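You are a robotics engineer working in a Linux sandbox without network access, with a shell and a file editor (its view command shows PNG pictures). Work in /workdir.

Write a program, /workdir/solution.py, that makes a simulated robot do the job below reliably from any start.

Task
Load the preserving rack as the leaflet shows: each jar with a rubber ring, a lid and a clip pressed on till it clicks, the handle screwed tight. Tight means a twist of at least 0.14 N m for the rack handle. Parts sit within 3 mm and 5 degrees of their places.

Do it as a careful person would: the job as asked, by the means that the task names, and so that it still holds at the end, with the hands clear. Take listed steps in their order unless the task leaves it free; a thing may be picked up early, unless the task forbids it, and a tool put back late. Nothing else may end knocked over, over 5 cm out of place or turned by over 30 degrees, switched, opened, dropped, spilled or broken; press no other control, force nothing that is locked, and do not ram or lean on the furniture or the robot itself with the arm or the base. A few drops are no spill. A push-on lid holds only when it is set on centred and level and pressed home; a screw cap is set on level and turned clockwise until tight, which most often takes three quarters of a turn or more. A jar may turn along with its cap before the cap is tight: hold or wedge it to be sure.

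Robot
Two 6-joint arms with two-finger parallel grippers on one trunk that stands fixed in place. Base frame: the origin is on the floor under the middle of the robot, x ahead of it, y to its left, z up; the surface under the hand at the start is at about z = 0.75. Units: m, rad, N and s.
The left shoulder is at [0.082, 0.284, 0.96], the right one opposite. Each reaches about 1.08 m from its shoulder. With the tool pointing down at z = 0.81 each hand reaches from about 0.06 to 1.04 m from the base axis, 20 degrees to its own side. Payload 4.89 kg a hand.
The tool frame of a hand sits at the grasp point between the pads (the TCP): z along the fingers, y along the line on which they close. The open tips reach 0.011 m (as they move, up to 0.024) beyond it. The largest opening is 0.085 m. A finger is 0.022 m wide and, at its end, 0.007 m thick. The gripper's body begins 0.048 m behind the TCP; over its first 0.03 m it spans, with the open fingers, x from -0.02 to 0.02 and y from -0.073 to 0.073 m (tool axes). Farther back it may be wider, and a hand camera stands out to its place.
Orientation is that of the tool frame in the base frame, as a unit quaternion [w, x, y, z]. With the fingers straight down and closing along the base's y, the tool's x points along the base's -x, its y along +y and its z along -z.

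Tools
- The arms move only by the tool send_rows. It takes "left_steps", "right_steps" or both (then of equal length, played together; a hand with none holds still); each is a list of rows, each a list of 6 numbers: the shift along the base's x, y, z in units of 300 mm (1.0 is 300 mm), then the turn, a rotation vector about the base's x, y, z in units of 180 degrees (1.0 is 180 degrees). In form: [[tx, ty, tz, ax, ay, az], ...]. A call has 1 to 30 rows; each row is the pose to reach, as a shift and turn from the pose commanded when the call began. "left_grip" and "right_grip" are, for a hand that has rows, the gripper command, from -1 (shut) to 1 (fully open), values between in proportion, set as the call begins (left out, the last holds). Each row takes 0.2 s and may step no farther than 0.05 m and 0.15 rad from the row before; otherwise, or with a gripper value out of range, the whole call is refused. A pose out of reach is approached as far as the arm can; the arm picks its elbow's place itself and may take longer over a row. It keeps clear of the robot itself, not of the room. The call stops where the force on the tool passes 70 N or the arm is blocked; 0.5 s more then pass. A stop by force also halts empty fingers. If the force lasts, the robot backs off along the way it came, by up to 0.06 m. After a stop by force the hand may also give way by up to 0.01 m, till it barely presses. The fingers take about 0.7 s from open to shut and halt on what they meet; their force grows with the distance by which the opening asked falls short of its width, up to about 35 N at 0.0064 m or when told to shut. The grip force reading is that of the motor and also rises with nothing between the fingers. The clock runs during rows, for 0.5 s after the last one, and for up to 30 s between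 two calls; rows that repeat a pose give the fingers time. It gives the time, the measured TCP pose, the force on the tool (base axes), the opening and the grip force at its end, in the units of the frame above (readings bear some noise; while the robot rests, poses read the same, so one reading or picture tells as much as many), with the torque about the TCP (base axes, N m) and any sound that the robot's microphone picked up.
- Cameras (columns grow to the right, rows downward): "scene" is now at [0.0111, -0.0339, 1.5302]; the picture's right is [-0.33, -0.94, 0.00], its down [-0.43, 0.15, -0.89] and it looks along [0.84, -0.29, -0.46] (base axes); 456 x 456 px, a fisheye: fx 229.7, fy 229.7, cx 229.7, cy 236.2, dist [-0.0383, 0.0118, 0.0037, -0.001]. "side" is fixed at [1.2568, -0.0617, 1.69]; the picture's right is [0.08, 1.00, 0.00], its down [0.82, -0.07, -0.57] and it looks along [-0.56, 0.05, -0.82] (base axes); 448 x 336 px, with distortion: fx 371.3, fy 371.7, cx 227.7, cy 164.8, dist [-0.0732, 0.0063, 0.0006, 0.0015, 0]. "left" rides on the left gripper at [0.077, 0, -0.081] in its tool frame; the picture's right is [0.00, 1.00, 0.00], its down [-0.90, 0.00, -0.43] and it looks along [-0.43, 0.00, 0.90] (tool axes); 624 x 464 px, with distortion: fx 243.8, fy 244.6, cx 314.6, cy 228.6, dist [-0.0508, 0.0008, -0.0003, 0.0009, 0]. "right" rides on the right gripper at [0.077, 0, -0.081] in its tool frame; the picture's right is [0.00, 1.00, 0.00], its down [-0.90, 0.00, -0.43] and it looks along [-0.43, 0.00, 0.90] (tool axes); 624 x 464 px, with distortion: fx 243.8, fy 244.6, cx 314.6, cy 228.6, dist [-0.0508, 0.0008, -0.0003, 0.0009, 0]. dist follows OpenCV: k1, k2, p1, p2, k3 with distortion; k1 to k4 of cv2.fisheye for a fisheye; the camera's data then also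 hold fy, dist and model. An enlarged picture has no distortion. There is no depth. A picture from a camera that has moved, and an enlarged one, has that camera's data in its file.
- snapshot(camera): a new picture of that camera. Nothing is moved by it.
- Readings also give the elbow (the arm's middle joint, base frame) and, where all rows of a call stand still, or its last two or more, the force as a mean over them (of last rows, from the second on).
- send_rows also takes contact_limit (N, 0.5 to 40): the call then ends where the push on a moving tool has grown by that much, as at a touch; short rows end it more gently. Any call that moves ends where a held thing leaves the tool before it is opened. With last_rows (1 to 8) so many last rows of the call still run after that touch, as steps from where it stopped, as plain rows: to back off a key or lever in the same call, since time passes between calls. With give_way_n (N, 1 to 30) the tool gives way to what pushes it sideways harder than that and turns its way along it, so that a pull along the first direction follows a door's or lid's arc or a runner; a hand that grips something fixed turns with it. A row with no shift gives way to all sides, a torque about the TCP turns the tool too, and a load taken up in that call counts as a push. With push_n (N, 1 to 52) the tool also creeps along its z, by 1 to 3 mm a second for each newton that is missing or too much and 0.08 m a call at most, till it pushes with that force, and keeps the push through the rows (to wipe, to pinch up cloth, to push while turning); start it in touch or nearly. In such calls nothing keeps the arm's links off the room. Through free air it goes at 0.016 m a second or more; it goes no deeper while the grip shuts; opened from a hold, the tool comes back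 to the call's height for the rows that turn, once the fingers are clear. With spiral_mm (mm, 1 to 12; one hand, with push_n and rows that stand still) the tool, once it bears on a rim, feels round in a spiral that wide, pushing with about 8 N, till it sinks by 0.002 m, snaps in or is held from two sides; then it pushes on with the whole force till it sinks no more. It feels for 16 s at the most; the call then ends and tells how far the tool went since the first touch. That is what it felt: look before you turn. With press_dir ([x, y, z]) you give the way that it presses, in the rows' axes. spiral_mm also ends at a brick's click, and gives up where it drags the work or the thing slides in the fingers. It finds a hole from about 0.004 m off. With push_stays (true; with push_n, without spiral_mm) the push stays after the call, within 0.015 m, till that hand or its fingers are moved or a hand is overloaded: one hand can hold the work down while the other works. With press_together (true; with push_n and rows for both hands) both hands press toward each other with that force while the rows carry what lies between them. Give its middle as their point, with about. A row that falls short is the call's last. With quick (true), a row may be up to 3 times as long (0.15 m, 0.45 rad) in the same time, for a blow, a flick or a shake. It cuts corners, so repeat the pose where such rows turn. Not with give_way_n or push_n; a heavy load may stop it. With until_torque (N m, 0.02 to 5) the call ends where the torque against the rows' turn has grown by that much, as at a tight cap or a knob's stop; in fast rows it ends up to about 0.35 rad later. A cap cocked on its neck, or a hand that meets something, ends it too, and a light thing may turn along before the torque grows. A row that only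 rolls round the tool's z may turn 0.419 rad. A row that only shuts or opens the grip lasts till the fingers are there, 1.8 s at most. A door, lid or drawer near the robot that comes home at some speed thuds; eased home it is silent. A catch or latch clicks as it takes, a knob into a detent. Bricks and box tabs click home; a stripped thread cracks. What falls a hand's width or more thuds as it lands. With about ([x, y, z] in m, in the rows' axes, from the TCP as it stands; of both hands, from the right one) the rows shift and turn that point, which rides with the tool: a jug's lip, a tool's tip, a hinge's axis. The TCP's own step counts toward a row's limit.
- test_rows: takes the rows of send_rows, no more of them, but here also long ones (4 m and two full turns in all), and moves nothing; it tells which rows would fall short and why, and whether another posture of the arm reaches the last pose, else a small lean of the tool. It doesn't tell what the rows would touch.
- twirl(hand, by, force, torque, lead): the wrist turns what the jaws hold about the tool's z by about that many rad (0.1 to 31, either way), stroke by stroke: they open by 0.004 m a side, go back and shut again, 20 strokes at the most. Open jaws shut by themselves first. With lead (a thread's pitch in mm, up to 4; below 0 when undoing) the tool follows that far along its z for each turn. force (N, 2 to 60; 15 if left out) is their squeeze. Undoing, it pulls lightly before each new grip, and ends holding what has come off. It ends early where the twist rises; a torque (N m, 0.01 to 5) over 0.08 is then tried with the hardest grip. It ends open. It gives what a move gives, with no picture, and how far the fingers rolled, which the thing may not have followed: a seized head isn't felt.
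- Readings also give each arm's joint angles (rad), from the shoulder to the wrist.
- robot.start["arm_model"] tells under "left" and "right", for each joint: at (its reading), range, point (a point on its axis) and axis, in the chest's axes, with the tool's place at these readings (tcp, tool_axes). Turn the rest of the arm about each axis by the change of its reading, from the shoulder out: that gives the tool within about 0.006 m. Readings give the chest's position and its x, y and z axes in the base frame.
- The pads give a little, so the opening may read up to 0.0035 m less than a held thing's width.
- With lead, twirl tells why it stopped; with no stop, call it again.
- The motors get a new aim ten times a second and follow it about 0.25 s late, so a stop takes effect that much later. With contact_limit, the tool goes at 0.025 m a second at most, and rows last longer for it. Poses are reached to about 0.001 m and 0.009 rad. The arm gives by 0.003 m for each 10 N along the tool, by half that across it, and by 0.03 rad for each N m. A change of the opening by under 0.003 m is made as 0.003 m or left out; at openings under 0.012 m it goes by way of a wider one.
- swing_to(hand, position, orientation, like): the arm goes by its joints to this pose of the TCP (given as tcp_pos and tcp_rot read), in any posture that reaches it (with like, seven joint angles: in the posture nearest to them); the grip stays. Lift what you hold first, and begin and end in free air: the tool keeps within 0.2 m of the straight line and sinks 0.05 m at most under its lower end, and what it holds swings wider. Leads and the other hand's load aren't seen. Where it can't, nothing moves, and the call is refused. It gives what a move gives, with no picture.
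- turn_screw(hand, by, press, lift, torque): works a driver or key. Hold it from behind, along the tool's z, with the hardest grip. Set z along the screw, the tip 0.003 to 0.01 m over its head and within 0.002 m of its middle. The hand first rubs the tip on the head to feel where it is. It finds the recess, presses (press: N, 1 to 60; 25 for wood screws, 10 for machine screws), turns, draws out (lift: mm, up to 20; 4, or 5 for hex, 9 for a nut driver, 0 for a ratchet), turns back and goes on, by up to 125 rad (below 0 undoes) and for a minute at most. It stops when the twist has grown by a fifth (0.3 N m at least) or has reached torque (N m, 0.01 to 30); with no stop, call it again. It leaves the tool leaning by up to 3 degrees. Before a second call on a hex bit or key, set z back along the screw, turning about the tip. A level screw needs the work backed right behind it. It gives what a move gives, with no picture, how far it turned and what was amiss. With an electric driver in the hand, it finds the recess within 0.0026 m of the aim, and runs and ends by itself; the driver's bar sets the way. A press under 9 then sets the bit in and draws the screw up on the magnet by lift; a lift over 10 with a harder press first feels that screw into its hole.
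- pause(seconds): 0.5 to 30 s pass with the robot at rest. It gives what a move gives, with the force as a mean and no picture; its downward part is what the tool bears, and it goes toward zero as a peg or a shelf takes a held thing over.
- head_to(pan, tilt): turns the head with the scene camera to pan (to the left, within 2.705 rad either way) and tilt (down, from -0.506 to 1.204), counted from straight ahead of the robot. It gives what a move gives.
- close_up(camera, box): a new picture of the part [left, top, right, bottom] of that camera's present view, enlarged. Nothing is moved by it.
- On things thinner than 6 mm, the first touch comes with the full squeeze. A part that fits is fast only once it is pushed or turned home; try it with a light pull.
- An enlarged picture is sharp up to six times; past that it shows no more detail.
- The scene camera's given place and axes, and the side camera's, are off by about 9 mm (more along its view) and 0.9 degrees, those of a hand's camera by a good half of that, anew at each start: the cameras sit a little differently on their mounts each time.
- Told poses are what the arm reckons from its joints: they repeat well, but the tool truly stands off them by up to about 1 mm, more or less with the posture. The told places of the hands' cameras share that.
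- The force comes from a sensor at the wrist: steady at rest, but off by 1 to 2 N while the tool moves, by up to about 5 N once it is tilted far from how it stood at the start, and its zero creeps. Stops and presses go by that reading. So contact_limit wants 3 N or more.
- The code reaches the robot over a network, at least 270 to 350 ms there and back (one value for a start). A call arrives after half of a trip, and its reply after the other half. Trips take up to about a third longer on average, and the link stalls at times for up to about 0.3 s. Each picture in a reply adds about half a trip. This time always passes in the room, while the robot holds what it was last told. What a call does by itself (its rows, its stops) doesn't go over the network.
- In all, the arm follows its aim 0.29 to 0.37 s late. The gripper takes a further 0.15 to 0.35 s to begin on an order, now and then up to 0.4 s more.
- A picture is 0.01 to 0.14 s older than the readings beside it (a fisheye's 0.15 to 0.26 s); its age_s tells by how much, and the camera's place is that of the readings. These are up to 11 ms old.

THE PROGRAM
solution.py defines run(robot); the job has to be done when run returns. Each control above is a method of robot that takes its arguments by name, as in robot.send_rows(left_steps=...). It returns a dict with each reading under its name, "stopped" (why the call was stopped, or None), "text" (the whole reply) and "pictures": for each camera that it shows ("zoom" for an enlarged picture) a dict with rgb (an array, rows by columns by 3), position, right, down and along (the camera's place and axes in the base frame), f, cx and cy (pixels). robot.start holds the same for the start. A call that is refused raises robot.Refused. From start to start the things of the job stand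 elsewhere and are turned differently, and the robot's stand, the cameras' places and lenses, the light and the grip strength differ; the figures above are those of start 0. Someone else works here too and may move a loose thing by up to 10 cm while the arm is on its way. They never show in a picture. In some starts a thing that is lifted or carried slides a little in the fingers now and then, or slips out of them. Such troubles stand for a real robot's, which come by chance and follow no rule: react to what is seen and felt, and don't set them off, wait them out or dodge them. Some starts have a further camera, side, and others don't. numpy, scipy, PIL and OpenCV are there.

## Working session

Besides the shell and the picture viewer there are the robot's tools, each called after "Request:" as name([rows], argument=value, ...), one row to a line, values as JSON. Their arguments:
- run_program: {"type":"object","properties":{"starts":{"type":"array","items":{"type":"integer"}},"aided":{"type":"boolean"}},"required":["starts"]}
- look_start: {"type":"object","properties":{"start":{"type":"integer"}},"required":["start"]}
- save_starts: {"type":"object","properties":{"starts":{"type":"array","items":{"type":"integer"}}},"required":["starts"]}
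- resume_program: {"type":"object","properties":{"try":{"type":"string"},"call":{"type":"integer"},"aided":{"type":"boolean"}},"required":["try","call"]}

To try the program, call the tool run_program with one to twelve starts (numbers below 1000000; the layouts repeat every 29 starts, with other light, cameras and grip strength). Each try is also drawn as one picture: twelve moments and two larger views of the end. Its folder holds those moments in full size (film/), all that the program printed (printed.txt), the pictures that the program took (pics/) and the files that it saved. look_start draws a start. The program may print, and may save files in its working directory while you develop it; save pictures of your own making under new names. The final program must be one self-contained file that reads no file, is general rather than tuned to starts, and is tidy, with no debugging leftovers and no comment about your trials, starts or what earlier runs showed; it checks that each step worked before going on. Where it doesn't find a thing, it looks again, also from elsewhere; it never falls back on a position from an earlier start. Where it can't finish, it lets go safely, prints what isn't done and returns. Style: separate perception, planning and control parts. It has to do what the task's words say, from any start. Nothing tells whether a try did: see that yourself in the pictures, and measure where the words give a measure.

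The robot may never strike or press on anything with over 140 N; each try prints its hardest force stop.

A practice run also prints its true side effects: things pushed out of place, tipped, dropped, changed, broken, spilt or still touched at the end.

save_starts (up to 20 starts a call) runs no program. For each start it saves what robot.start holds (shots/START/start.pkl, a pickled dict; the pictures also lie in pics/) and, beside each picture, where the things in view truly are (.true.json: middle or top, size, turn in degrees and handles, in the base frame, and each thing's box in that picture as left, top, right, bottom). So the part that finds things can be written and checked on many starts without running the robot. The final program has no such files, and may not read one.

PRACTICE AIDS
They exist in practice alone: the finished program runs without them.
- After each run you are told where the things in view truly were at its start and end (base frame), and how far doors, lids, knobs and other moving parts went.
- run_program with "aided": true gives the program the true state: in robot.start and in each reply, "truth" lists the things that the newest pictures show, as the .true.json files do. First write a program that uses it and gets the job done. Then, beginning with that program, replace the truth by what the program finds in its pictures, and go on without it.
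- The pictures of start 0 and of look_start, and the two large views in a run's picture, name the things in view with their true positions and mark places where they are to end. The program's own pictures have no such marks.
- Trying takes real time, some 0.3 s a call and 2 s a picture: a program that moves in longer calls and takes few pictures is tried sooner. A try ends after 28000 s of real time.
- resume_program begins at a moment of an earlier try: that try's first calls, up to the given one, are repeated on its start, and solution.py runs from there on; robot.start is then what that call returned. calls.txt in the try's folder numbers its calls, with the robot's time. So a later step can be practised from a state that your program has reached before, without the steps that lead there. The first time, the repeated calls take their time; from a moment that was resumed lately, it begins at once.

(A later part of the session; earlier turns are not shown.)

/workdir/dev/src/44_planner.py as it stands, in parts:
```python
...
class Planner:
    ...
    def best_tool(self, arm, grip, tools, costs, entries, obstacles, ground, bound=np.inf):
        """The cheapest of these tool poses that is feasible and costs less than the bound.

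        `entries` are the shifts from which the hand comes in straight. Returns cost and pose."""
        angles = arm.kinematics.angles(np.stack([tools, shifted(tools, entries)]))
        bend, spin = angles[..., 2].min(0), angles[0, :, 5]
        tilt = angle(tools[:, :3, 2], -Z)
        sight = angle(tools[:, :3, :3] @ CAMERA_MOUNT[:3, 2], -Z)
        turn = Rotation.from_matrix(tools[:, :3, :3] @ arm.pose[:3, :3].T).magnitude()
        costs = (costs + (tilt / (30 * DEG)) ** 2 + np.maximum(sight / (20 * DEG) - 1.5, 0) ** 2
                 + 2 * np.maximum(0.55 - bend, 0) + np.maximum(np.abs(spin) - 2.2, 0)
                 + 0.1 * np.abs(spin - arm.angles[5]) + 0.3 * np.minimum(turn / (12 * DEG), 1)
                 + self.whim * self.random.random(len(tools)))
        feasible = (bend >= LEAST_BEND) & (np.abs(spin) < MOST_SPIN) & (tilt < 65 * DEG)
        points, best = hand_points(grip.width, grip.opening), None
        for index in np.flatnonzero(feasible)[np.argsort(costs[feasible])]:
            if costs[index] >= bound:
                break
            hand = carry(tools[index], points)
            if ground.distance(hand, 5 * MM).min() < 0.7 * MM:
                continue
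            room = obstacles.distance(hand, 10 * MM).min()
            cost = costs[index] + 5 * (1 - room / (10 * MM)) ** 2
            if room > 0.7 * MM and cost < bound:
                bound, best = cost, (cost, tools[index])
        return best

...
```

```bash
cd /workdir/dev; cat src/60_job.py; echo ------; cat debug.py; echo -----; cat rp.py; echo ----; cat simplan.py; echo ----; cat sv.py env.py x_survey.py x_handle.py layouts.py
```

```text
# ======================================================================================
# The task
# ======================================================================================
PARKING = {"left": pointing((0.42, 0.5, 0.98), -Z, -X),
           "right": pointing((0.42, -0.6, 0.98), -Z, -X)}
# For each look over the bench: the arm, where its camera is, which way it faces, its zone of y.
LOOKOUTS = (("right", (0.72, -0.02, 1.23), -Y, (-0.29, 0.08)),
            ("right", (0.72, -0.34, 1.23), -Y, (-1.0, -0.25)),
            ("left", (0.72, 0.11, 1.23), Y, (0.04, 1.0)))
SIDESTEPS = (0, 0, 0), (-0.11, 0.02, 0), (0.06, -0.02, -0.03)
TIGHT = 0.2             # N m, with a margin over what is asked
MOST_SETBACKS = 8       # for one part
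MOST_MOVES = 14
MOST_PROBES = 60


class Job:
    """Brings the parts to their places in the leaflet's order."""

    def __init__(self, robot):
        self.arms = {side: Arm(robot, side) for side in PARKING}
        self.scene = Scene()
        self.planner = Planner(self.scene, list(self.arms.values()))
        self.lost = None            # the thing that was last lost from sight
        self.searches = 0           # for the present part

    def do(self):
        for arm in self.arms.values():
            self.calibrate(arm)
        for place in self.scene.places:
            if place.ready:
                self.fill(place)

    def fill(self, place):
        """Brings a part to its place, by way of a spot aside if need be, and tries again."""
        setbacks = self.searches = self.planner.whim = 0
        for _ in range(MOST_MOVES):
            try:
                if self.lost or not self.scene.loose(place.kind):
                    self.search(place.kind)
                if place.ready:
                    move = self.aim(place)
                    self.take(move)
                    self.put(move.arm, move.goal)
            except Setback as setback:
                print(f"{place.name}: {setback}")
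                self.planner.whim, setbacks = 0.5 * setbacks, setbacks + 1
                self.empty_hands()
            if place.thing or setbacks == MOST_SETBACKS:
                return

    def finish(self):
        for arm in self.arms.values():
            with contextlib.suppress(Setback):
                self.park(arm)
        missing = [place.name for place in self.scene.places if not place.thing]
        print("Not done: " + ", ".join(missing) if missing else "The rack is loaded.")

    # ---- getting about

    def park(self, arm):
        if not arm.is_near(PARKING[arm.side], 0.02, np.pi):
            arm.follow(self.planner.route(arm, PARKING[arm.side]))

    def bring(self, arm, pose, opening=None):
        """Takes one hand to a pose, with the other one out of the way."""
        for other in self.arms.values():
            if other is not arm:
                self.park(other)
        if arm.is_near(pose, 0.012, 12 * DEG):
            arm.follow([pose], 0.5, opening)
        else:
            arm.follow(self.planner.route(arm, pose), 0.8 if arm.thing else 1.0, opening)

    def feel_way(self, arm, tool, away, length, beyond):
        """Comes in along a line till it touches or is a little beyond the pose, and eases off.

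        Returns how far short of the pose it ends."""
        distances = np.r_[np.arange(length, 9 * MM, -6 * MM)[1:], np.linspace(7 * MM, -beyond, 7)]
        if arm.feel_along(self.planner.line(arm, tool, away, distances)):
            arm.ease_off(away)
        return (arm.pose[:3, 3] - tool[:3, 3]) @ away

    def back_away(self, arm, away, length):
        arm.follow(self.planner.line(arm, arm.pose, away, np.linspace(0, length, 9)[1:]), 0.35)

    # ---- looking

    def calibrate(self, arm):
        for turn in (0, 40, -40, 80):
            pose = nudged(PARKING[arm.side], 0 * Z, Z * turn * DEG)
            with contextlib.suppress(Setback):
                arm.follow(self.planner.route(arm, pose), opening=WIDEST)
                if arm.camera.calibrate():
                    return

    def forget(self, thing):
        if thing in self.scene.things:
            self.scene.things.remove(thing)
        self.lost = thing

    def search(self, kind):
        """Looks for missing things: where one was last seen, then all over the bench.

        Each further search is more thorough and made from a little elsewhere."""
        scene, lost, self.lost = self.scene, self.lost, None
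        kinds = [kind] if scene.things else [JAR, HANDLE, RING, LID, CLIP]
        sidestep = SIDESTEPS[self.searches % len(SIDESTEPS)]
        lookouts = [(side, np.add(eye, sidestep), *rest) for side, eye, *rest in LOOKOUTS]
        if lost:
            x, y = np.clip(lost.position[:2], (0.55, -0.5), (0.95, 0.35))
            lookouts.insert(0, ("left" if y > 0 else "right", (x - 0.07, y, 1.15), X, (-1, 1)))
        thorough, self.searches = bool(scene.things) or self.searches > 0, self.searches + 1
        for side, eye, facing, zone in lookouts:
            if any(map(scene.misses, kinds)):
                arm, tool = self.arms[side], pointing(eye, -Z, -facing) @ frame(-CAMERA_MOUNT[:3, 3])
                self.bring(arm, arm.kinematics.within_reach(tool), WIDEST)
                arm.camera.survey(scene, kinds, zone, thorough)
        if scene.rack is None:
            raise Setback("the rack is not in sight")

    def aim(self, place):
        """Chooses a thing, goes to look at it closely and settles how to take it."""
        things = self.scene.loose(place.kind)
        for looks in range(4):
            move = self.planner.next_move(things, place)
            if move is None:
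                for thing in things:
                    self.forget(thing)
                raise Setback(f"no {place.kind.name} is in sight and within reach")
            if looks == 3 or looks and move.arm.is_near(self.standoff(move), 0.02, 25 * DEG):
                return move
            self.bring(move.arm, self.standoff(move), max(move.grip.opening, 0.07))
            if not move.arm.camera.find_again(move.thing, self.scene):
                self.forget(move.thing)
                raise Setback(f"the {place.kind.name} is no longer where it was")
            things = [move.thing]

    def standoff(self, move):
        return self.planner.line(move.arm, move.tool, -move.tool[:3, 2], [STANDOFF])[0]

    # ---- handling

    def take(self, move):
        arm, thing, away = move.arm, move.thing, -move.tool[:3, 2]
        self.bring(arm, self.standoff(move), move.grip.opening)
        arm.set_opening(move.grip.opening)
        short = self.feel_way(arm, move.tool, away, STANDOFF, 3 * MM * (thing.kind is RING))
        if short > 4 * MM:
            self.back_away(arm, away, STANDOFF - short)
            raise Setback(f"the fingers met something on the way to the {thing.kind.name}")
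        if not arm.take_hold(thing, move.grip):
            arm.let_go(max(move.grip.opening, min(arm.opening + 8 * MM, WIDEST)))
            self.back_away(arm, away, STANDOFF)
            raise Setback(f"the fingers did not get hold of the {thing.kind.name}")
        self.back_away(arm, Z, 0.035)

    def line_up(self, arm, goal):
        """Carries the held thing over its goal, measures both, and returns the pose to go to."""
        for looks in range(4):
            found = self.planner.putting(arm, arm.thing, arm.grip, goal)
            if found is None:
                raise Setback(f"the {arm.thing.kind.name} can't be put there as it is held")
            hover = self.planner.line(arm, found[1], Z, [HOVER[arm.thing.kind]])[0]
            settled = looks == 3 or looks and arm.is_near(hover, 6 * MM, 7 * DEG)
            self.bring(arm, hover)
            if settled:
                return found[1]
            if arm.camera.find_held(arm.thing):
                arm.grip = replace(arm.grip, pose=inverse(arm.thing.pose) @ arm.pose)
            if goal.place and arm.camera.find_landmark(goal.place, self.scene):
                goal = self.planner.goal_at(goal.place)

    def lower(self, arm, goal):
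        """Sets the held thing down on its goal, lightly."""
        kind = arm.thing.kind
        for _ in range(3):
            tool = self.line_up(arm, goal)
            short = self.feel_way(arm, tool, Z, HOVER[kind], 5 * MM)
            if kind is HANDLE and goal.place and SLACK[kind] < short < 11 * MM:
                short = self.feel_for_stud(arm, tool, short)
            if short < (SLACK[kind] if goal.place else 8 * MM):
                return
            self.back_away(arm, Z, HOVER[kind] - short)
        raise Setback(f"the {kind.name} does not go down")

    def feel_for_stud(self, arm, tool, top):
        """Hops the handle's socket about on the stud's top till it goes over it."""
        misses = []
        for _ in range(MOST_PROBES):
            misses.append(arm.pose[:3, 3] - tool[:3, 3])
            aim = shifted(tool, self.planner.next_probe(misses))
            hop = [shifted(arm.pose, 2 * MM * Z)]
            heights = np.r_[top + 2 * MM, np.arange(top + 2 * MM, -4 * MM, -2 * MM)]
            arm.feel_along(hop + self.planner.line(arm, aim, Z, heights))
            arm.ease_off(Z)
            short = arm.pose[2, 3] - tool[2, 3]
            if short < top - 3.5 * MM:
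                break
        return short

    def put(self, arm, goal):
        thing, opening, place = arm.thing, arm.grip.opening, goal.place
        self.lower(arm, goal)
        if place and place.kind is CLIP and not arm.press_till_click():
            self.back_away(arm, Z, HOVER[CLIP])
            raise Setback("the clip did not click")
        fast = place and (place.kind is CLIP or place.kind is HANDLE and arm.screw_till_tight(TIGHT))
        arm.let_go(opening)
        if fast:
            place.thing = thing
        self.back_away(arm, -arm.pose[:3, 2], STANDOFF)
        if place:
            self.check(arm, thing, place)

    def check(self, arm, thing, place):
        """Looks at a part that was put in its place, and counts it in only if it sits well."""
        arm.set_opening(WIDEST)
        found = arm.camera.find_seated(place, self.scene)
        if found is None:
            self.forget(thing)
            raise Setback("it is not to be seen in its place")
        thing.pose, thing.score = found.pose, found.score
        if not self.scene.sits_well(thing, place):
            raise Setback("it does not sit well")
        place.thing = thing

    def empty_hands(self):
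        """Puts aside what is still in a hand, and takes note of what has slipped out."""
        for arm in self.arms.values():
            thing = arm.thing
            if thing and arm.holds(arm.grip.width):
                with contextlib.suppress(Setback):
                    self.put(arm, self.planner.goal_aside(thing, thing.tilt > 45 * DEG))
            if arm.thing:
                self.forget(thing)
                with contextlib.suppress(Setback):
                    arm.let_go(arm.grip.opening)


def run(robot):
    job = Job(robot)
    job.do()
    job.finish()
------


# ---------------------------------------------------------------- development logging
import pickle, time, traceback, builtins
np.set_printoptions(suppress=True, precision=1, linewidth=200)
D = dict(pic=0, truth=[], looks=[], t=0, job=None)
def log(*a):
    with open('log.txt', 'a') as f: builtins.print(f"{D['t']:6.1f}", *a, file=f)
def print(*a): log('!!', *a)
def pz(T):
    return f"({T[0,3]*1e3:.1f},{T[1,3]*1e3:.1f},{T[2,3]*1e3:.1f}) t{angle(T[:3,2],Z)/DEG:.0f}"
def tz(T):
    return f"({T[0,3]*1e3:.1f},{T[1,3]*1e3:.1f},{T[2,3]*1e3:.1f}) t{angle(T[:3,2],-Z)/DEG:.0f} y{np.arctan2(T[1,0],T[0,0])/DEG:.0f}"
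NAMES = dict(jar='plum jar', ring='rubber ring', lid='glass lid', clip='spring clip')
def err(kind, T):
    c = [t for t in D['truth'] if t['name'] == NAMES.get(kind.name)]
    if not c: return ''
    t = min(c, key=lambda t: norm(t['centre'] - T[:3, 3]))
    return f"err{(T[:3,3]-t['centre'])*1e3} tt{t['tilt']}"
class Spy:
    def __init__(s, r): s.r = r; s.start = r.start; s.Refused = r.Refused; s.n = 0
    def __getattr__(s, name):
        def call(**k):
            r = getattr(s.r, name)(**k); s.n += 1; D['t'] = r.get('time', D['t']); D['n'] = s.n
            if r.get('pictures'):
                D['pic'] += 1; T = r.get('truth') or []; D['truth'] = T['things'] if isinstance(T, dict) else T
            odd = [x[:110] for x in r['text'].split('\n') if x.startswith(('heard', 'stopped', 'fingers'))]
            h = 'left' if 'left_steps' in k or k.get('hand') == 'left' else 'right'
            if name != 'close_up' and (odd or 'push_n' in k):
                log('    #', s.n, name, k.get('push_n', ''), np.array(r[h+'_tcp_pos'])*1e3, 'F', r[h+'_wrist_force'], 'w', r[h+'_gripper_width'], *odd)
            return r
        return call
def wrap(cls, name, after, before=None):
    f = getattr(cls, name)
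    def g(self, *a, **k):
        b = before(self, *a) if before else None
        t0 = time.process_time(); r = f(self, *a, **k); D['cpu'] = time.process_time() - t0
        after(self, r, b, *a); return r
    setattr(cls, name, g)
_enlarge = Camera.enlarge
def enlarge(self, limits):
    p = _enlarge(self, limits); q = dict(p); q['jpg'] = cv2.imencode('.jpg', q.pop('rgb'), [cv2.IMWRITE_JPEG_QUALITY, 96, cv2.IMWRITE_JPEG_SAMPLING_FACTOR, cv2.IMWRITE_JPEG_SAMPLING_FACTOR_444])[1]
    sc = D['job'].scene; st = lambda t: t and (t.kind.name, t.pose.copy(), t.score)
    q.update(i=D['pic'], hand=self.arm.side, mount=self.mount, white=self.white, opening=self.arm.opening, tcp=self.arm.pose, limits=list(limits), truth=D['truth'], tag=D.get('tag'),
             things=[st(t) for t in sc.things], rack=st(sc.rack), sides=sc.bench and sc.bench.sides.copy(), stands=sc.bench and (sc.bench.stands.poses, sc.bench.stands.halves, sc.bench.stands.round),
             placed=[sc.things.index(p.thing) if p.thing else None for p in sc.places], subject=D.get('subject'))
    with open('pics.pkl', 'ab') as f: pickle.dump(q, f)
    return p
Camera.enlarge = enlarge
def tag(name):
    def b(self, x=None, *a):
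        sc = D['job'].scene; D['tag'] = name
        D['subject'] = sc.things.index(x) if isinstance(x, Thing) and x in sc.things else sc.places.index(x) if isinstance(x, Place) else a[0] if name == 'survey' else None
        return x.pose.copy() if isinstance(x, Thing) else sc.landmark(x).pose.copy() if isinstance(x, Place) else len(sc.things)
    return b
mv = lambda a, b: f"d{difference(a,b)[0]*1e3} r{norm(difference(a,b)[1])/DEG:.1f}"
wrap(Camera, 'calibrate', lambda s, r, b: log('calib', s.arm.side, r, mv(CAMERA_MOUNT, s.mount)), tag('calib'))
wrap(Camera, 'survey', lambda s, r, b, sc, z: log(f"survey p{D['pic']} cpu{D['cpu']:.0f}", sc.bench and sc.bench.sides.ravel()*1e3, *[f"\n          {t.kind.name} {pz(t.pose)} s{t.score:.2f}" for t in sc.things[b:]]), tag('survey'))
wrap(Camera, 'find_again', lambda s, r, b, t, sc: log(f"  again p{D['pic']}", r, t.kind.name, pz(t.pose), f's{t.score:.2f}', mv(b, t.pose), err(t.kind, t.pose)), tag('again'))
wrap(Camera, 'find_held', lambda s, r, b, t: log(f"  held p{D['pic']}", r, f's{t.score:.2f}', mv(b, t.pose), err(t.kind, t.pose)), tag('held'))
wrap(Camera, 'find_landmark', lambda s, r, b, p, sc: log(f"  mark p{D['pic']}", r, mv(b, sc.landmark(p).pose), err(sc.landmark(p).kind, sc.landmark(p).pose)), tag('mark'))
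wrap(Camera, 'find_seated', lambda s, r, b, p, sc: log(f"  seated p{D['pic']}", r and (f's{r.score:.2f} d{(r.position-sc.seat(p)[:3,3])*1e3} t{r.tilt/DEG:.1f} '+err(r.kind, r.pose))), tag('seated'))
wrap(Job, 'aim', lambda s, m, b, p: log(f"MOVE {p.name} #{D['n']}", m.arm.side, 'grip', GRIPS[p.kind].index(m.grip), tz(m.tool), 'to', 'place' if m.goal.place else 'aside'+pz(m.goal.poses[0]), f'c{m.cost:.1f}'))
wrap(Job, 'feel_way', lambda s, r, b, arm, tool, *a: log(f'  feel {tz(tool)} short {r[0]*1e3:.1f}', r[1], f'{r[2]:.1f}N', 'off', (arm.pose[:2,3]-tool[:2,3])*1e3))
wrap(Arm, 'take_hold', lambda s, r, b, t, g: log('  hold', r, f'{s.opening*1e3:.1f}'))
def run(robot):
    job = D['job'] = Job(Spy(robot))
    try:
        DEV(job)
    except Exception:
        log(traceback.format_exc()); builtins.print(traceback.format_exc()[-300:])
    builtins.print('missing', [p.name for p in job.scene.places if not p.thing], 'cpu', round(time.process_time()))
def DEV(job):
    job.do(); job.finish()
-----
"replay of stored pictures"
exec(open('/workdir/dev/env.py').read())
from sv import judge
KINDS={k.name:k for k in(JAR,RING,LID,CLIP,HANDLE,RACK)}
def load(run):
    P=[]
    with open(f'/workdir/runs/{run}/pics.pkl','rb') as f:
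        while True:
            try: P.append(pickle.load(f))
            except EOFError: return P
def mkview(p):
    p=dict(p,rgb=cv2.imdecode(p['jpg'],1)); v=View(p,p['mount'],gripper_solids(p['opening']+MM)); v.p=p; return v
class FakeArm: pass
class FakeCam(Camera):
    def __init__(s,ps):
        s.ps=ps; s.arm=FakeArm(); s.arm.pose=ps[0]['tcp']; s.arm.opening=ps[0]['opening']; s.mount=ps[0]['mount']; s.white=ps[0]['white']; s.views=[mkview(p) for p in ps]; s.n=0
    def view(s,l): return s.views[0]
    def look(s,point,radius):
        s.n+=1; V=s.views[1:] or s.views
        return min(V,key=lambda v:np.abs((v.project(point)-v.size/2)/v.size).max())
def scene_of(p):
    sc=Scene(); mk=lambda t:Thing(KINDS[t[0]],t[1].copy(),t[2]); sc.rack=mk(p['rack']); sc.things=[mk(t) for t in p['things']]
    sc.bench=Bench(sc.rack.pose); sc.bench.sides=p['sides']; sc.bench.stands=Solids(*p['stands'])
    for pl,i in zip(sc.places,p['placed']): pl.thing=None if i is None else sc.things[i]
    return sc
def stations(P):
    G=[]
    for p in P:
        if p['tag']=='survey':
            if tuple(p['limits'])==Camera.OVERVIEW_BOX: G.append([])
            G[-1].append(p)
    return G
def resurvey(run):
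    sc=Scene(); cams=[]
    for g in stations(load(run))[:3]:
        c=FakeCam(g); c.survey(sc,g[0]['subject']); cams.append(c)
    print('looks',[c.n for c in cams],'sides',sc.bench.sides.ravel()*1e3)
    judge(int(run.split('start')[1]),[(t.kind.name,t.position*1e3,t.tilt/DEG,t.score) for t in sc.things]); return sc,cams
def hintsheet(c,kind):
    v=c.views[0]; im=(v.p['rgb']*.5+hint(kind,v,c.white)[...,None]*127).astype(np.uint8); return im
----
"the job on true layouts with a fake robot: tests planning only"
exec(open('/workdir/dev/env.py').read())
import traceback
def true_scene(s,sc):
    T=layout(s); r0=np.array(min(t['centre'] for t in T if 'rubber' in t['name']))
    rack=np.array([r0[0]+.155,r0[1]+.17,.767]); sc.rack=Thing(RACK,frame(rack),1); b=sc.bench=Bench(sc.rack.pose)
    sc.things.append(Thing(HANDLE,frame((r0[0],rack[1],.882)),1)); b.add_stand(sc.things[-1])
    for t in T:
        k=dict(plum=JAR,rubber=RING,glass=LID,spring=CLIP)[t['name'].split()[0]]; c=np.array(t['centre']); tilt=t['tilt']*DEG
        pose=frame(c,Z*t['yaw']*DEG)
        if k is LID and tilt>DEG:
            e=1e-3; g=np.array([b.inside_board(c+e*a)-b.inside_board(c) for a in(X,Y,0*Z)]); pose=frame(c,unit(np.cross(g,Z))*tilt)
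        elif k is CLIP and t['tilt']>3:
            pose=pose@turned(X*90*DEG)
            if abs(t['tilt']-90)>3:
                c2=[pose@turned(a*d*DEG) for a in(X,Z) for d in range(-30,31,2)]; pose=min(c2,key=lambda p:abs(b.ground.distance(carry(p,k.points)).min()))
        elif k is JAR and t['tilt']>45: pose=pose@turned(X*90*DEG)
        sc.things.append(Thing(k,pose,.7))
        if k is RING: b.add_stand(sc.things[-1])
class Fake:
    class Refused(Exception): pass
    def __init__(s,n): s.start=pickle.load(open(f'/workdir/shots/{n}/start.pkl','rb')); s.r=dict(s.start); s.t=0; s.n=0
    def send_rows(s,**k):
        h='left' if 'left_steps' in k else 'right'; rows=np.array(k[h+'_steps']); assert len(rows)<=30
        P=frame(s.r[h+'_tcp_pos'],Rotation.from_quat(np.roll(s.r[h+'_tcp_rot'],-1)).as_rotvec()); Q=[P]+[nudged(P,r[:3]*.3,r[3:]*np.pi) for r in rows]
        for a,b in zip(Q,Q[1:]):
            d,w=difference(a,b); assert norm(d)<.05 and norm(w)<.15,(d,w)
        an=s.job.arms[h].kinematics.angles(np.array(Q)); assert an[:,2].min()>.1 and np.abs(an[:,5]).max()<3.05,an
        s.r=dict(s.r); s.r[h+'_tcp_pos']=Q[-1][:3,3]; s.r[h+'_tcp_rot']=np.roll(Rotation.from_matrix(Q[-1][:3,:3]).as_quat(),1); s.r['text']='snap'
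        if h+'_grip' in k: s.r[h+'_gripper_width']=max((k[h+'_grip']+1)/2*.085,s.w if k[h+'_grip']==-1 else 0)
        s.t+=len(rows)*.2+.85; s.n+=1; return s.r
    def twirl(s,**k): return dict(s.r,text='torque asked for')
def survey(s,sc,*z):
    if sc.rack is None: true_scene(N,sc); s.robot.all=list(sc.things)
    sc.things=list(s.robot.all)
Camera.calibrate=lambda s:True; Camera.survey=survey; Camera.find_again=Camera.find_held=Camera.find_landmark=lambda *a:True
Camera.find_seated=lambda s,p,sc:Thing(p.kind,sc.seat(p),.8)
_take=Job.take
def take(s,m):
    m.arm.robot.w=m.grip.width; OUT.append(f"{m.thing.kind.name[0].upper()}{m.arm.side[0]}{GRIPS[m.thing.kind].index(m.grip)}t{angle(m.tool[:3,2],-Z)/DEG:.0f}"); _take(s,m)
Job.take=take
_lu=Job.line_up
def lu(s,arm,goal):
    r=_lu(s,arm,goal); OUT[-1]+=f">{'' if goal.place else 'A' if goal.costs[0]<8 else 'LAY'}{angle(r[:3,2],-Z)/DEG:.0f}"; return r
Job.line_up=lu
if __name__=='__main__':
  for N in map(int,sys.argv[1:]):
    f=Fake(N); f.job=Job(f); OUT=[]; t0=time.process_time()
    try: f.job.do(); f.job.finish()
    except Exception: traceback.print_exc(limit=-4)
    print(N,' '.join(OUT),f'T{f.t:.0f} n{f.n} cpu{time.process_time()-t0:.0f}',flush=True)
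----
"first survey of each run against the layout"
import sys,re,glob,numpy as np
from layouts import layout
N=dict(jar='plum jar',ring='rubber ring',lid='glass lid',clip='spring clip')
def judge(s,found):
    T=[t for t in layout(s%29)]; r0=np.array(min(t['centre'] for t in T if 'rubber' in t['name'])); T.append(dict(name='handle',centre=r0+[0,.17,.112],tilt=0)); o={}; bad=[]; used=set()
    for k,p,tilt,sc in found:
        c=[(np.linalg.norm(np.array(t['centre'])*1e3-p),i) for i,t in enumerate(T) if t['name']==N.get(k,k)]; d,i=min(c)
        if d<12: used.add(i); o.setdefault(k,[]).append(f"{sc:.2f}"+(f"(d{d:.0f},t{tilt:.0f}/{T[i]['tilt']})" if d>3.5 or abs(abs(90-tilt)-abs(90-T[i]['tilt']))>6 else ''))
        else: bad.append(f"FALSE {k}{np.round(p).astype(int).tolist()} t{tilt:.0f} s{sc:.2f} d{d:.0f}")
    bad+=[f"MISS {t['name']}{t['centre']} t{t['tilt']}" for i,t in enumerate(T) if i not in used]
    print(s,' | '.join(k+' '+' '.join(v) for k,v in o.items()),*['\n     '+b for b in bad])
if __name__=='__main__':
  for r in sorted(glob.glob(f'/workdir/runs/{sys.argv[1]}_start*')):
    txt=open(r+'/log.txt').read().split('MOVE')[0]
    judge(int(r.split('start')[1]),[(m[0],np.array(list(map(float,m[1:4]))),float(m[4]),float(m[5])) for m in re.findall(r'^ +(\w+) \((\S+),(\S+),(\S+)\) t(\d+) s(\S+)',txt,re.M)])
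    if len(sys.argv)>2: print(*[l for l in txt.split('\n') if 'survey' in l or 'calib' in l],sep='\n')
import sys,glob,pickle,time; sys.path.insert(0,'/workdir/dev')
for f in sorted(glob.glob('/workdir/dev/src/*.py')): exec(compile(open(f).read(),f,'exec'))
from view import loadpics,sheet
from layouts import layout
np.set_printoptions(suppress=True,precision=2,linewidth=170)
def views_of(run,verbose=False):
    P=loadpics(run); M={}
    for h in('left','right'):
        M[h],sc=calibrate([View(p) for p in P if p['hand']==h and p['tag']=='fing'][:3])
        if verbose: d,w=difference(CAMERA_MOUNT,M[h]); print(run,h,d*1e3,w/DEG,round(sc,2))
    out=[]
    for p in P:
        if 'dist' not in p and p['tag']!='fing': v=View(p,M[p['hand']],cover=gripper_solids(.085).grown(.002)); v.p=p; out.append(v)
    return out,M
def draw(v,things,text='',crop=None):
    im=v.p['rgb'].copy()
    for t in things:
        for u in v.project(carry(t.pose,outline(t.kind,t.pose,v)[:,:3])): cv2.circle(im,tuple(np.rint(u*16).astype(int).tolist()),14,(0,255,0) if t.kind is not LID else (255,0,255),-1,cv2.LINE_AA,4)
    cv2.putText(im,text,(4,20),0,.7,(0,0,255),2); return im
def DEV(job):
    for arm in job.arms.values(): job.calibrate(arm)
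    job.survey()
def DEV(job):
    arm=job.arms['right']; left=job.arms['left']
    left.follow(job.planner.route(left,PARKING['left']))
    def e(T,lever=0.133):
        d,w=difference(T,arm.pose); return f"{d*1e3} r{w*1e3} tip{(carry(arm.pose,lever*Z[None])[0]-carry(T,lever*Z[None])[0])*1e3}"
    T=pointing((0.675,-0.08,0.96),-Z,-X)
    arm.follow(job.planner.route(arm,T),opening=0.042); log('arrive',e(T))
    for k in range(3): arm.send([T]*2); log('fix',e(T))
    for k in range(2): arm.send([arm.pose]*2); log('stay',e(T))
    T=pointing((0.675,-0.08,0.8955),-Z,-X)
    arm.follow([T],0.3); log('down',e(T))
    for k in range(2): arm.send([T]*2); log('fix',e(T))
    arm.send([arm.pose]*5,0); arm.send([arm.pose]*2); log('held',e(T),arm.opening)
    G=arm.pose; tip=inverse(G)@frame((0.675,-0.08,0.762))
    arm.follow([shifted(T,.04*Z)],.3); H=pointing((0.83,-0.08,0.9245),-Z,-X); arm.follow([shifted(H,.012*Z),H],.6); log('over',e(H))
    sock=lambda:((arm.pose@tip)[:3,3]-(0.83,-0.08,0.767))*1e3
    def probe(dx,dy):
        A=shifted(H,np.array([dx,dy,0])*MM)
        arm.send([A]*2); arm.send([A]*2); a=sock()
        arm.send([shifted(A,-k*MM*Z) for k in(2,4,6,8,10,12,14)],contact_limit=4); log('probe',dx,dy,'above',a,'->',sock(),arm.force)
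    def up(): arm.send([shifted(arm.pose,(H[2,3]-arm.pose[2,3])*Z)]*2)
    for dx,dy in((0,0),(1,0),(-1,0),(0,1),(0,-1),(2,0),(-2,0),(0,2),(0,-2),(0,0)):
        probe(dx,dy); up()
    for dx,dy in((2.5,0),(0,-2.5),(-2,2)):
        probe(dx,dy)
        arm.send([arm.pose]*3,push_n=8,spiral_mm=4); log('spiral',sock(),arm.force,[l for l in arm.reply['text'].split('\n') if 'left' not in l[:6] and 'right' not in l[:6] and 'chest' not in l])
        arm.send([arm.pose]*2); log('stay',sock(),arm.force)
        up(); log('up',sock(),arm.force)
    job.D=arm.camera.look(np.array([.83,-.08,.8]),.06)
import json,glob,pickle,numpy as np
def layout(s):
    T=[]
    for f in glob.glob(f'/workdir/shots/{s}/pics/*.true.json'):
        d=json.load(open(f)); d=d['things'] if isinstance(d,dict) else d
        for t in d:
            if not any(np.allclose(t['centre'],u['centre']) for u in T): T.append(t)
    return T
if __name__=='__main__':
  for s in range(29):
    T=layout(s)
    r0=min([t['centre'] for t in T if 'rubber' in t['name']])
    o=f"{s} r0 {r0[0]*100:.1f},{r0[1]*100:.0f}"
    for k in('jar','lid','clip'):
        o+=' |'+k[0].upper()+' '+' '.join(f"{t['centre'][0]*100:.0f},{t['centre'][1]*100:.0f}"+(f"(t{t['tilt']:.0f},y{t['yaw']:.0f})" if (k=='clip' and abs(t['tilt']-90)>3) or (k!='clip' and t['tilt']>3) else '') for t in sorted(T,key=lambda t:t['centre']) if k in t['name'])
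    print(o)
```

```bash
cd /workdir/dev; export OMP_NUM_THREADS=1
sed -i "s/s.r\['text'\]='snap'/s.r['text']='heard: snap'/" simplan.py
sed -i 's/(tilt < 65 \* DEG)/(tilt < 62 * DEG)/' src/44_planner.py
(python3 simplan.py $(seq 0 14) 2>&1 | uniq | cut -c1-330 > /tmp/sp_a.txt) & (python3 simplan.py $(seq 15 28) 2>&1 | uniq | cut -c1-330 > /tmp/sp_b.txt); wait; cat /tmp/sp_a.txt /tmp/sp_b.txt | grep -v "rack is loaded" | head -80
```

```text
0 Jl3t8>8 Jr0t0>0 Jl0t0>0 Jl3t8>8 Rl0t0>0 Rr1t0>0 Rr0t0>0 Rr1t0>0 Lr3t7>7 Lr3t7>7 Lr3t7>7 Lr3t13>7 Cl12t30>A60 Cl3t8>8 Cl12t30>A60 Cr0t0>0 Cl12t33>A60 Cl0t0>0 Cl12t30>A60 Cl0t0>0 Hl1t0>0 T596 n263 cpu9
Not done: clip 3, clip 4
1 Jr2t8>8 Jr2t8>8 Jl3t8>8 Jl10t33>A60 Jr1t0>0 Rr1t0>0 Rr0t0>0 Rr1t0>0 Rr0t0>0 Lr3t7>7 Lr3t7>7 Lr1t0>0 Lr1t0>0 Cr12t30>A60 Cr3t8>8 Cl12t30>A60 Cr1t0>0 Cl29t0>LAY0 Cl18t20>LAY20 Cl16t0>LAY0 Cl16t0>LAY0 Cl16t0>LAY0 Cl16t0>LAY0 Cl16t0>LAY0 Cl16t0>LAY0 Cl16t0>LAY0 Cl16t0>LAY0 Cl16t0>LAY0 Cl16t0>LAY0 Cl16t0>LAY0 Cl16t0>LAY0 Cl16t0>LAY
Not done: clip 4
2 Jr0t0>0 Jr0t0>0 Jl0t0>0 Jl3t8>8 Rr1t0>0 Rr1t0>0 Rr0t0>0 Rr1t0>0 Lr1t0>0 Lr1t0>0 Lr1t0>0 Lr0t0>0 Cr9t36>26 Cr12t30>A60 Cr0t0>0 Cl12t30>A60 Cl1t0>0 Cl17t20>LAY0 Cl17t0>LAY0 Cl17t0>LAY0 Cl17t0>LAY0 Cl17t0>LAY0 Cl17t0>LAY0 Cl17t0>LAY0 Cl17t0>LAY0 Cl17t0>LAY0 Cl17t0>LAY0 Cl17t0>LAY0 Cl17t0>LAY0 Cl17t0>LAY0 Cl17t0>LAY0 Hr0t0>0 T780 
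Not done: clip 4
3 Jr1t0>0 Jr1t0>0 Jl0t0>0 Jl3t8>8 Rr1t0>0 Rr0t0>0 Rr1t0>0 Rr1t0>0 Lr3t7>7 Lr3t7>7 Lr0t0>0 Lr3t10>7 Cr12t30>A60 Cr3t8>8 Cl12t30>A60 Cr0t0>0 Cl12t30>A60 Cl1t0>0 Cl24t0>LAY0 Cl16t0>LAY0 Cl16t0>LAY0 Cl16t0>LAY0 Cl16t0>LAY0 Cl16t0>LAY0 Cl16t0>LAY0 Cl16t0>LAY0 Cl16t0>LAY0 Cl16t0>LAY0 Cl16t0>LAY0 Cl16t0>LAY0 Cl16t0>LAY0 Cl16t0>LAY0 Hr0
Not done: clip 4
4 Jr4t16>16 Jr6t24>24 Jl5t16>16 Jl10t30>A60 Jr0t0>0 Rr1t0>4 Rr1t0>0 Rr1t0>0 Rr1t0>0 Lr5t9>14 Lr3t7>7 Lr3t7>7 Lr3t7>7 Cl6t20>20 Cl12t30>A60 Cr3t8>8 Cl12t30>A60 Cr1t0>0 Cl25t0>LAY0 Cl17t0>LAY0 Cl17t0>LAY0 Cl17t0>LAY0 Cl17t0>LAY0 Cl17t0>LAY0 Cl17t0>LAY0 Cl17t0>LAY0 Cl17t0>LAY0 Cl17t0>LAY0 Cl17t0>LAY0 Cl17t0>LAY0 Cl17t0>LAY0 Cl17t0>
5 Jl5t16>16 Jr3t8>8 Jl1t0>0 Jl4t16>16 Rl0t0>6 Rr1t0>2 Rr1t0>0 Rr1t0>0 Lr7t3>21 Lr3t7>7 Lr3t7>7 Lr3t18>7 Cl5t14>14 Cl12t30>A60 Cr3t8>8 Cl12t30>A60 Cl1t0>0 Cl21t45>A45 Cl3t8>8 Hr0t0>2 T575 n251 cpu7
Not done: clip 4
6 Jr1t0>0 Jr1t0>0 Jr2t8>8 Jr6t24>24 Rr1t0>0 Rr0t0>0 Rr0t0>0 Rr0t0>0 Lr1t0>0 Lr1t0>0 Lr1t0>0 Lr1t0>0 Cr12t30>A60 Cr1t0>0 Cl12t30>A60 Cr1t0>0 Cl12t37>A60 Cr0t0>0 Cr30t2>LAY20 Cl16t0>LAY0 Cl16t0>LAY0 Cl16t0>LAY0 Cl16t0>LAY0 Cl16t0>LAY0 Cl16t0>LAY0 Cl16t0>LAY0 Cl16t0>LAY0 Cl16t0>LAY0 Cl16t0>LAY0 Cl16t0>LAY0 Cl16t0>LAY0 Cl16t0>LAY0 H
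7 Jr0t0>0 Jr0t0>0 Jr4t16>16 Jl10t30>A60 Jr1t0>0 Rr1t0>0 Rr1t0>0 Rr0t0>0 Rr0t0>0 Lr1t0>0 Lr1t0>0 Lr0t0>0 Lr3t19>7 Cr12t30>A60 Cr0t0>0 Cl12t30>A60 Cr1t0>0 Cl12t30>A60 Cr1t0>0 Cr12t30>A60 Cr1t0>0 Hr1t0>0 T620 n278 cpu9
8 Jr1t0>0 Jr1t0>0 Jl3t8>8 Jr10t30>A60 Jr1t0>0 Rr0t0>0 Rr1t0>0 Rr1t0>0 Rr1t0>0 Lr0t0>0 Lr0t0>0 Lr0t0>0 Lr0t0>0 Cr12t30>A60 Cr0t0>0 Cr12t30>A60 Cr0t0>0 Cr12t30>A60 Cr0t0>0 Cr11t45>A45 Cr1t0>0 Hr0t0>0 T589 n270 cpu8
9 Jr1t0>0 Jr1t0>0 Jr4t16>16 Jr9t45>A45 Jr0t0>0 Rr1t0>0 Rr1t0>0 Rr0t0>0 Rr0t0>0 Lr1t0>0 Lr1t0>0 Lr0t18>0 Lr3t18>7 Cl12t30>A60 Cr1t0>0 Cl12t30>A60 Cr1t0>0 Cl12t30>A60 Cr0t0>0 Cr12t30>A60 Cr0t0>0 Hr1t0>0 T611 n273 cpu10
Not done: clip 4
10 Jr0t0>0 Jr1t0>0 Jl0t0>0 Jl3t8>8 Rr1t0>0 Rr0t0>0 Rr1t0>0 Rr1t0>0 Lr3t7>7 Lr3t7>7 Lr3t7>7 Lr3t13>7 Cr12t30>A60 Cr3t8>8 Cr12t30>A60 Cr0t0>0 Cl12t30>A60 Cl0t0>0 Cl18t20>LAY20 Cl16t0>LAY0 Cl16t0>LAY0 Cl16t0>LAY0 Cl16t0>LAY0 Cl16t0>LAY0 Cl16t0>LAY0 Cl16t0>LAY0 Cl16t0>LAY0 Cl16t0>LAY0 Cl16t0>LAY0 Cl16t0>LAY0 Cl16t0>LAY0 Cl16t0>LAY0 
Not done: clip 2, clip 3, clip 4
11 Jr4t16>16 Jr2t8>8 Jl0t0>0 Jl5t16>16 Rr1t0>4 Rr1t0>0 Rr1t0>0 Rr1t0>0 Lr5t6>14 Lr3t7>7 Lr3t7>7 Lr3t14>7 Cl12t30>A60 Cr5t14>14 Cr18t2>LAY20 Cl17t0>LAY0 Cl17t0>LAY0 Cl17t0>LAY0 Cl17t0>LAY0 Cl17t0>LAY0 Cl17t0>LAY0 Cl17t0>LAY0 Cl17t0>LAY0 Cl17t0>LAY0 Cl17t0>LAY0 Cl17t0>LAY0 Cl17t0>LAY0 Cl17t0>LAY0 Cl17t0>LAY0 Cl17t0>LAY0 Cl17t0>LAY
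Not done: clip 4
12 Jr0t0>0 Jr0t0>0 Jl1t0>0 Jl3t8>8 Rr1t0>0 Rr0t0>0 Rr1t0>0 Rr1t0>0 Lr3t7>7 Lr3t7>7 Lr3t13>7 Lr6t5>21 Cr12t30>A60 Cr3t8>8 Cl22t30>A60 Cr0t0>0 Cl12t30>A60 Cl0t0>0 Cl18t20>LAY20 Cl16t0>LAY0 Cl16t0>LAY0 Cl16t0>LAY0 Cl16t0>LAY0 Cl16t0>LAY0 Cl16t0>LAY0 Cl16t0>LAY0 Cl16t0>LAY0 Cl16t0>LAY0 Cl16t0>LAY0 Cl16t0>LAY0 Cl16t0>LAY0 Cl16t0>LAY0
Not done: clip 4
13 Jr1t0>0 Jr0t0>0 Jl0t0>0 Jl3t8>8 Rr1t0>0 Rr0t0>0 Rr1t0>0 Rr1t0>0 Lr3t7>7 Lr3t7>7 Lr0t0>0 Lr3t17>7 Cr12t30>A60 Cr3t8>8 Cl22t30>A60 Cr0t0>0 Cl22t30>A60 Cl0t0>0 Cl16t0>LAY0 Cl16t0>LAY0 Cl16t0>LAY0 Cl16t0>LAY0 Cl16t0>LAY0 Cl16t0>LAY0 Cl16t0>LAY0 Cl16t0>LAY0 Cl16t0>LAY0 Cl16t0>LAY0 Cl16t0>LAY0 Cl16t0>LAY0 Cl16t0>LAY0 Cl16t0>LAY0 Hr
Not done: clip 4
14 Jr0t0>0 Jr0t0>0 Jl0t0>0 Jl3t8>8 Rr1t0>0 Rr0t0>0 Rr1t0>0 Rr1t0>0 Lr3t7>7 Lr3t7>7 Lr3t14>7 Lr3t15>7 Cr12t30>A60 Cr3t8>8 Cl12t30>A60 Cr1t0>0 Cl12t30>A60 Cl0t0>0 Cl17t0>LAY0 Cl17t0>LAY0 Cl17t0>LAY0 Cl17t0>LAY0 Cl17t0>LAY0 Cl17t0>LAY0 Cl17t0>LAY0 Cl17t0>LAY0 Cl17t0>LAY0 Cl17t0>LAY0 Cl17t0>LAY0 Cl17t0>LAY0 Cl17t0>LAY0 Cl17t0>LAY0 H
Not done: clip 4
15 Jr4t16>16 Jr4t16>16 Jl0t0>0 Jl5t16>16 Rr1t0>4 Rr1t0>0 Rr1t0>0 Rr1t0>0 Lr4t14>14 Lr4t14>14 Lr1t0>0 Lr0t0>0 Cl12t30>A60 Cr5t14>14 Cr12t30>A60 Cr3t8>8 Cl12t30>A60 Cl3t8>8 Cl17t0>LAY0 Cl17t0>LAY0 Cl17t0>LAY0 Cl17t0>LAY0 Cl17t0>LAY0 Cl17t0>LAY0 Cl17t0>LAY0 Cl17t0>LAY0 Cl17t0>LAY0 Cl17t0>LAY0 Cl17t0>LAY0 Cl17t0>LAY0 Cl17t0>LAY0 Cl1
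16 Jr1t0>0 Jr0t0>0 Jr1t0>0 Jr3t8>8 Rr1t0>0 Rr1t0>0 Rr0t0>0 Rr0t0>0 Lr1t0>0 Lr0t0>0 Lr1t0>0 Lr3t18>7 Cr12t30>A60 Cr0t0>0 Cr12t30>A60 Cr0t0>0 Cl12t30>A60 Cr1t0>0 Cl12t30>A60 Cr1t0>0 Hr0t0>0 T563 n259 cpu9
Not done: clip 4
17 Jr1t0>0 Jr1t0>0 Jr1t0>0 Jr4t16>16 Rr1t0>0 Rr0t0>0 Rr0t0>0 Rr0t0>0 Lr1t0>0 Lr1t0>0 Lr0t0>0 Lr3t14>7 Cl6t20>20 Cl12t30>A60 Cr0t0>0 Cl22t30>A60 Cl1t0>0 Cl29t0>LAY0 Cl29t0>LAY0 Cl29t0>LAY0 Cl29t0>LAY0 Cl29t0>LAY0 Cl29t0>LAY0 Cl29t0>LAY0 Cl29t0>LAY0 Cl29t0>LAY0 Cl29t0>LAY0 Cl29t0>LAY0 Cl29t0>LAY0 Cl29t0>LAY0 Cl29t0>LAY0 Hr0t0>0 T7
18 Jr0t0>0 Jr1t0>0 Jr1t0>0 Jr4t16>16 Rr1t0>0 Rr0t0>0 Rr0t0>0 Rr0t0>0 Lr1t0>0 Lr1t0>0 Lr0t0>0 Lr3t13>7 Cr12t30>A60 Cr1t0>0 Cr12t30>A60 Cr0t0>0 Cl22t30>A60 Cr0t0>0 Cr12t42>A60 Cr0t0>0 Hr1t0>0 T551 n256 cpu9
Not done: clip 4
19 Jr2t8>8 Jr2t8>8 Jl3t8>8 Jl6t24>24 Rr1t0>0 Rr1t0>0 Rr1t0>0 Rr0t0>0 Lr5t4>14 Lr3t7>7 Lr3t7>7 Lr3t7>7 Cl12t30>A60 Cr3t8>8 Cr12t30>A60 Cr3t8>8 Cl22t30>A60 Cr1t0>0 Cl16t0>LAY0 Cl16t0>LAY0 Cl16t0>LAY0 Cl16t0>LAY0 Cl16t0>LAY0 Cl16t0>LAY0 Cl16t0>LAY0 Cl16t0>LAY0 Cl16t0>LAY0 Cl16t0>LAY0 Cl16t0>LAY0 Cl16t0>LAY0 Cl16t0>LAY0 Cl16t0>LAY0 
Not done: clip 4
20 Jr2t8>8 Jr2t8>8 Jr3t8>8 Jr6t24>24 Rr1t0>0 Rr1t0>0 Rr1t0>0 Rr0t0>0 Lr3t7>7 Lr3t12>7 Lr3t16>7 Lr3t18>7 Cr12t30>A60 Cr3t8>8 Cr12t32>A60 Cr3t8>8 Cr10t45>A45 Cr1t0>0 Cl32t20>LAY20 Cr16t0>LAY0 Cr16t0>LAY0 Cr16t0>LAY0 Cr16t0>LAY0 Cr16t0>LAY0 Cr16t0>LAY0 Cr16t0>LAY0 Cr16t0>LAY0 Cr16t0>LAY0 Cr16t0>LAY0 Cr16t0>LAY0 Cr16t0>LAY0 Cr16t0>L
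Not done: clip 4
21 Jr4t16>16 Jr3t8>8 Jl0t0>0 Jl5t16>16 Rr1t0>4 Rr1t0>0 Rr1t0>0 Rr1t0>0 Lr4t14>14 Lr4t14>14 Lr1t0>0 Lr10t17>A40 Lr0t0>0 Cl12t30>A60 Cr5t14>14 Cl22t30>A60 Cr3t8>8 Cr22t30>A60 Cr0t0>0 Cl17t0>LAY0 Cl17t0>LAY0 Cl17t0>LAY0 Cl17t0>LAY0 Cl17t0>LAY0 Cl17t0>LAY0 Cl17t0>LAY0 Cl17t0>LAY0 Cl17t0>LAY0 Cl17t0>LAY0 Cl17t0>LAY0 Cl17t0>LAY0 Cl17t
Not done: clip 3, clip 4
22 Jr1t0>0 Jr1t0>0 Jr1t0>0 Jr3t8>8 Rr1t0>0 Rr1t0>0 Rr0t0>0 Rr0t0>0 Lr1t0>0 Lr1t0>0 Lr0t0>0 Lr0t0>0 Cl12t30>A60 Cr1t0>0 Cl12t30>A60 Cr0t0>0 Cl16t0>LAY0 Cl18t20>LAY20 Cl16t0>LAY0 Cl16t0>LAY0 Cl16t0>LAY0 Cl16t0>LAY0 Cl16t0>LAY0 Cl16t0>LAY0 Cl16t0>LAY0 Cl16t0>LAY0 Cl16t0>LAY0 Cl16t0>LAY0 Cl16t0>LAY0 Cl16t0>LAY0 Cl16t0>LAY0 Cl16t0>LA
23 Jl3t8>8 Jl4t16>16 Jl2t8>8 Jl10t30>A60 Jl1t0>0 Rl0t0>0 Rr1t0>0 Rr0t0>0 Rr1t0>0 Lr4t0>14 Lr4t14>14 Lr3t15>7 Lr3t12>7 Cl3t8>8 Cl12t14>A60 Cr1t0>0 Cl12t30>A60 Cl1t0>0 Cl12t30>A60 Cl1t0>0 Hl1t0>0 T586 n261 cpu8
Not done: clip 3, clip 4
24 Jr3t8>8 Jr3t8>8 Jr3t8>8 Jl5t16>16 Rr1t0>0 Rr1t0>0 Rr1t0>0 Rr0t0>0 Lr5t3>14 Lr3t7>7 Lr3t7>7 Lr3t16>7 Cl12t30>A60 Cr3t8>8 Cr11t45>A45 Cr3t8>8 Cl17t0>LAY0 Cl17t0>LAY0 Cl17t0>LAY0 Cl17t0>LAY0 Cl17t0>LAY0 Cl17t0>LAY0 Cl17t0>LAY0 Cl17t0>LAY0 Cl17t0>LAY0 Cl17t0>LAY0 Cl17t0>LAY0 Cl17t0>LAY0 Cl17t0>LAY0 Cl17t0>LAY0 Cl17t0>LAY0 Cl17t0>
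Not done: clip 3, clip 4
25 Jr1t0>0 Jr1t0>0 Jr1t0>0 Jr4t16>16 Rr1t0>0 Rr0t0>0 Rr0t0>0 Rr0t0>0 Lr1t0>0 Lr1t0>0 Lr1t0>0 Lr1t0>0 Cr12t30>A60 Cr0t0>0 Cl12t30>A60 Cr0t0>0 Cr26t25>LAY25 Cr16t0>LAY0 Cr16t0>LAY0 Cr16t0>LAY0 Cr16t0>LAY0 Cr16t0>LAY0 Cr16t0>LAY0 Cr16t0>LAY0 Cr16t0>LAY0 Cr16t0>LAY0 Cr16t0>LAY0 Cr16t0>LAY0 Cr16t0>LAY0 Cr16t0>LAY0 Cr16t0>LAY0 Cr16t0>
26 Jl3t8>8 Jr0t0>0 Jl1t0>0 Jl1t0>0 Rl0t0>0 Rr1t0>0 Rr0t0>0 Rr1t0>0 Lr3t7>7 Lr3t7>7 Lr3t7>7 Lr3t7>7 Cl3t8>8 Cl12t30>A60 Cr1t0>0 Cl12t30>A60 Cl0t0>0 Cl21t45>A45 Cl0t0>0 Hl0t0>0 T563 n253 cpu8
Not done: clip 3, clip 4
27 Jr1t0>0 Jr1t0>0 Jl0t0>0 Jl3t8>8 Rr1t0>0 Rr1t0>0 Rr0t0>0 Rr1t0>0 Lr1t0>0 Lr1t0>0 Lr2t8>7 Lr2t19>7 Cl12t30>A60 Cr1t0>0 Cr12t44>A60 Cr0t0>0 Cl17t0>LAY0 Cl30t2>LAY20 Cl16t0>LAY0 Cl16t0>LAY0 Cl16t0>LAY0 Cl16t0>LAY0 Cl16t0>LAY0 Cl16t0>LAY0 Cl16t0>LAY0 Cl16t0>LAY0 Cl16t0>LAY0 Cl16t0>LAY0 Cl16t0>LAY0 Cl16t0>LAY0 Cl16t0>LAY0 Cl16t0>LA
28 Jl3t8>8 Jr0t0>0 Jl1t0>0 Jl3t8>8 Rl0t0>0 Rr1t0>0 Rr0t0>0 Rr1t0>0 Lr3t7>7 Lr3t7>7 Lr3t7>7 Lr3t13>7 Cl12t30>A60 Cl3t8>8 Cl12t30>A60 Cr0t0>0 Cl12t30>A60 Cl1t0>0 Cl12t30>A60 Cl0t0>0 Hl1t0>0 T601 n264 cpu9
```

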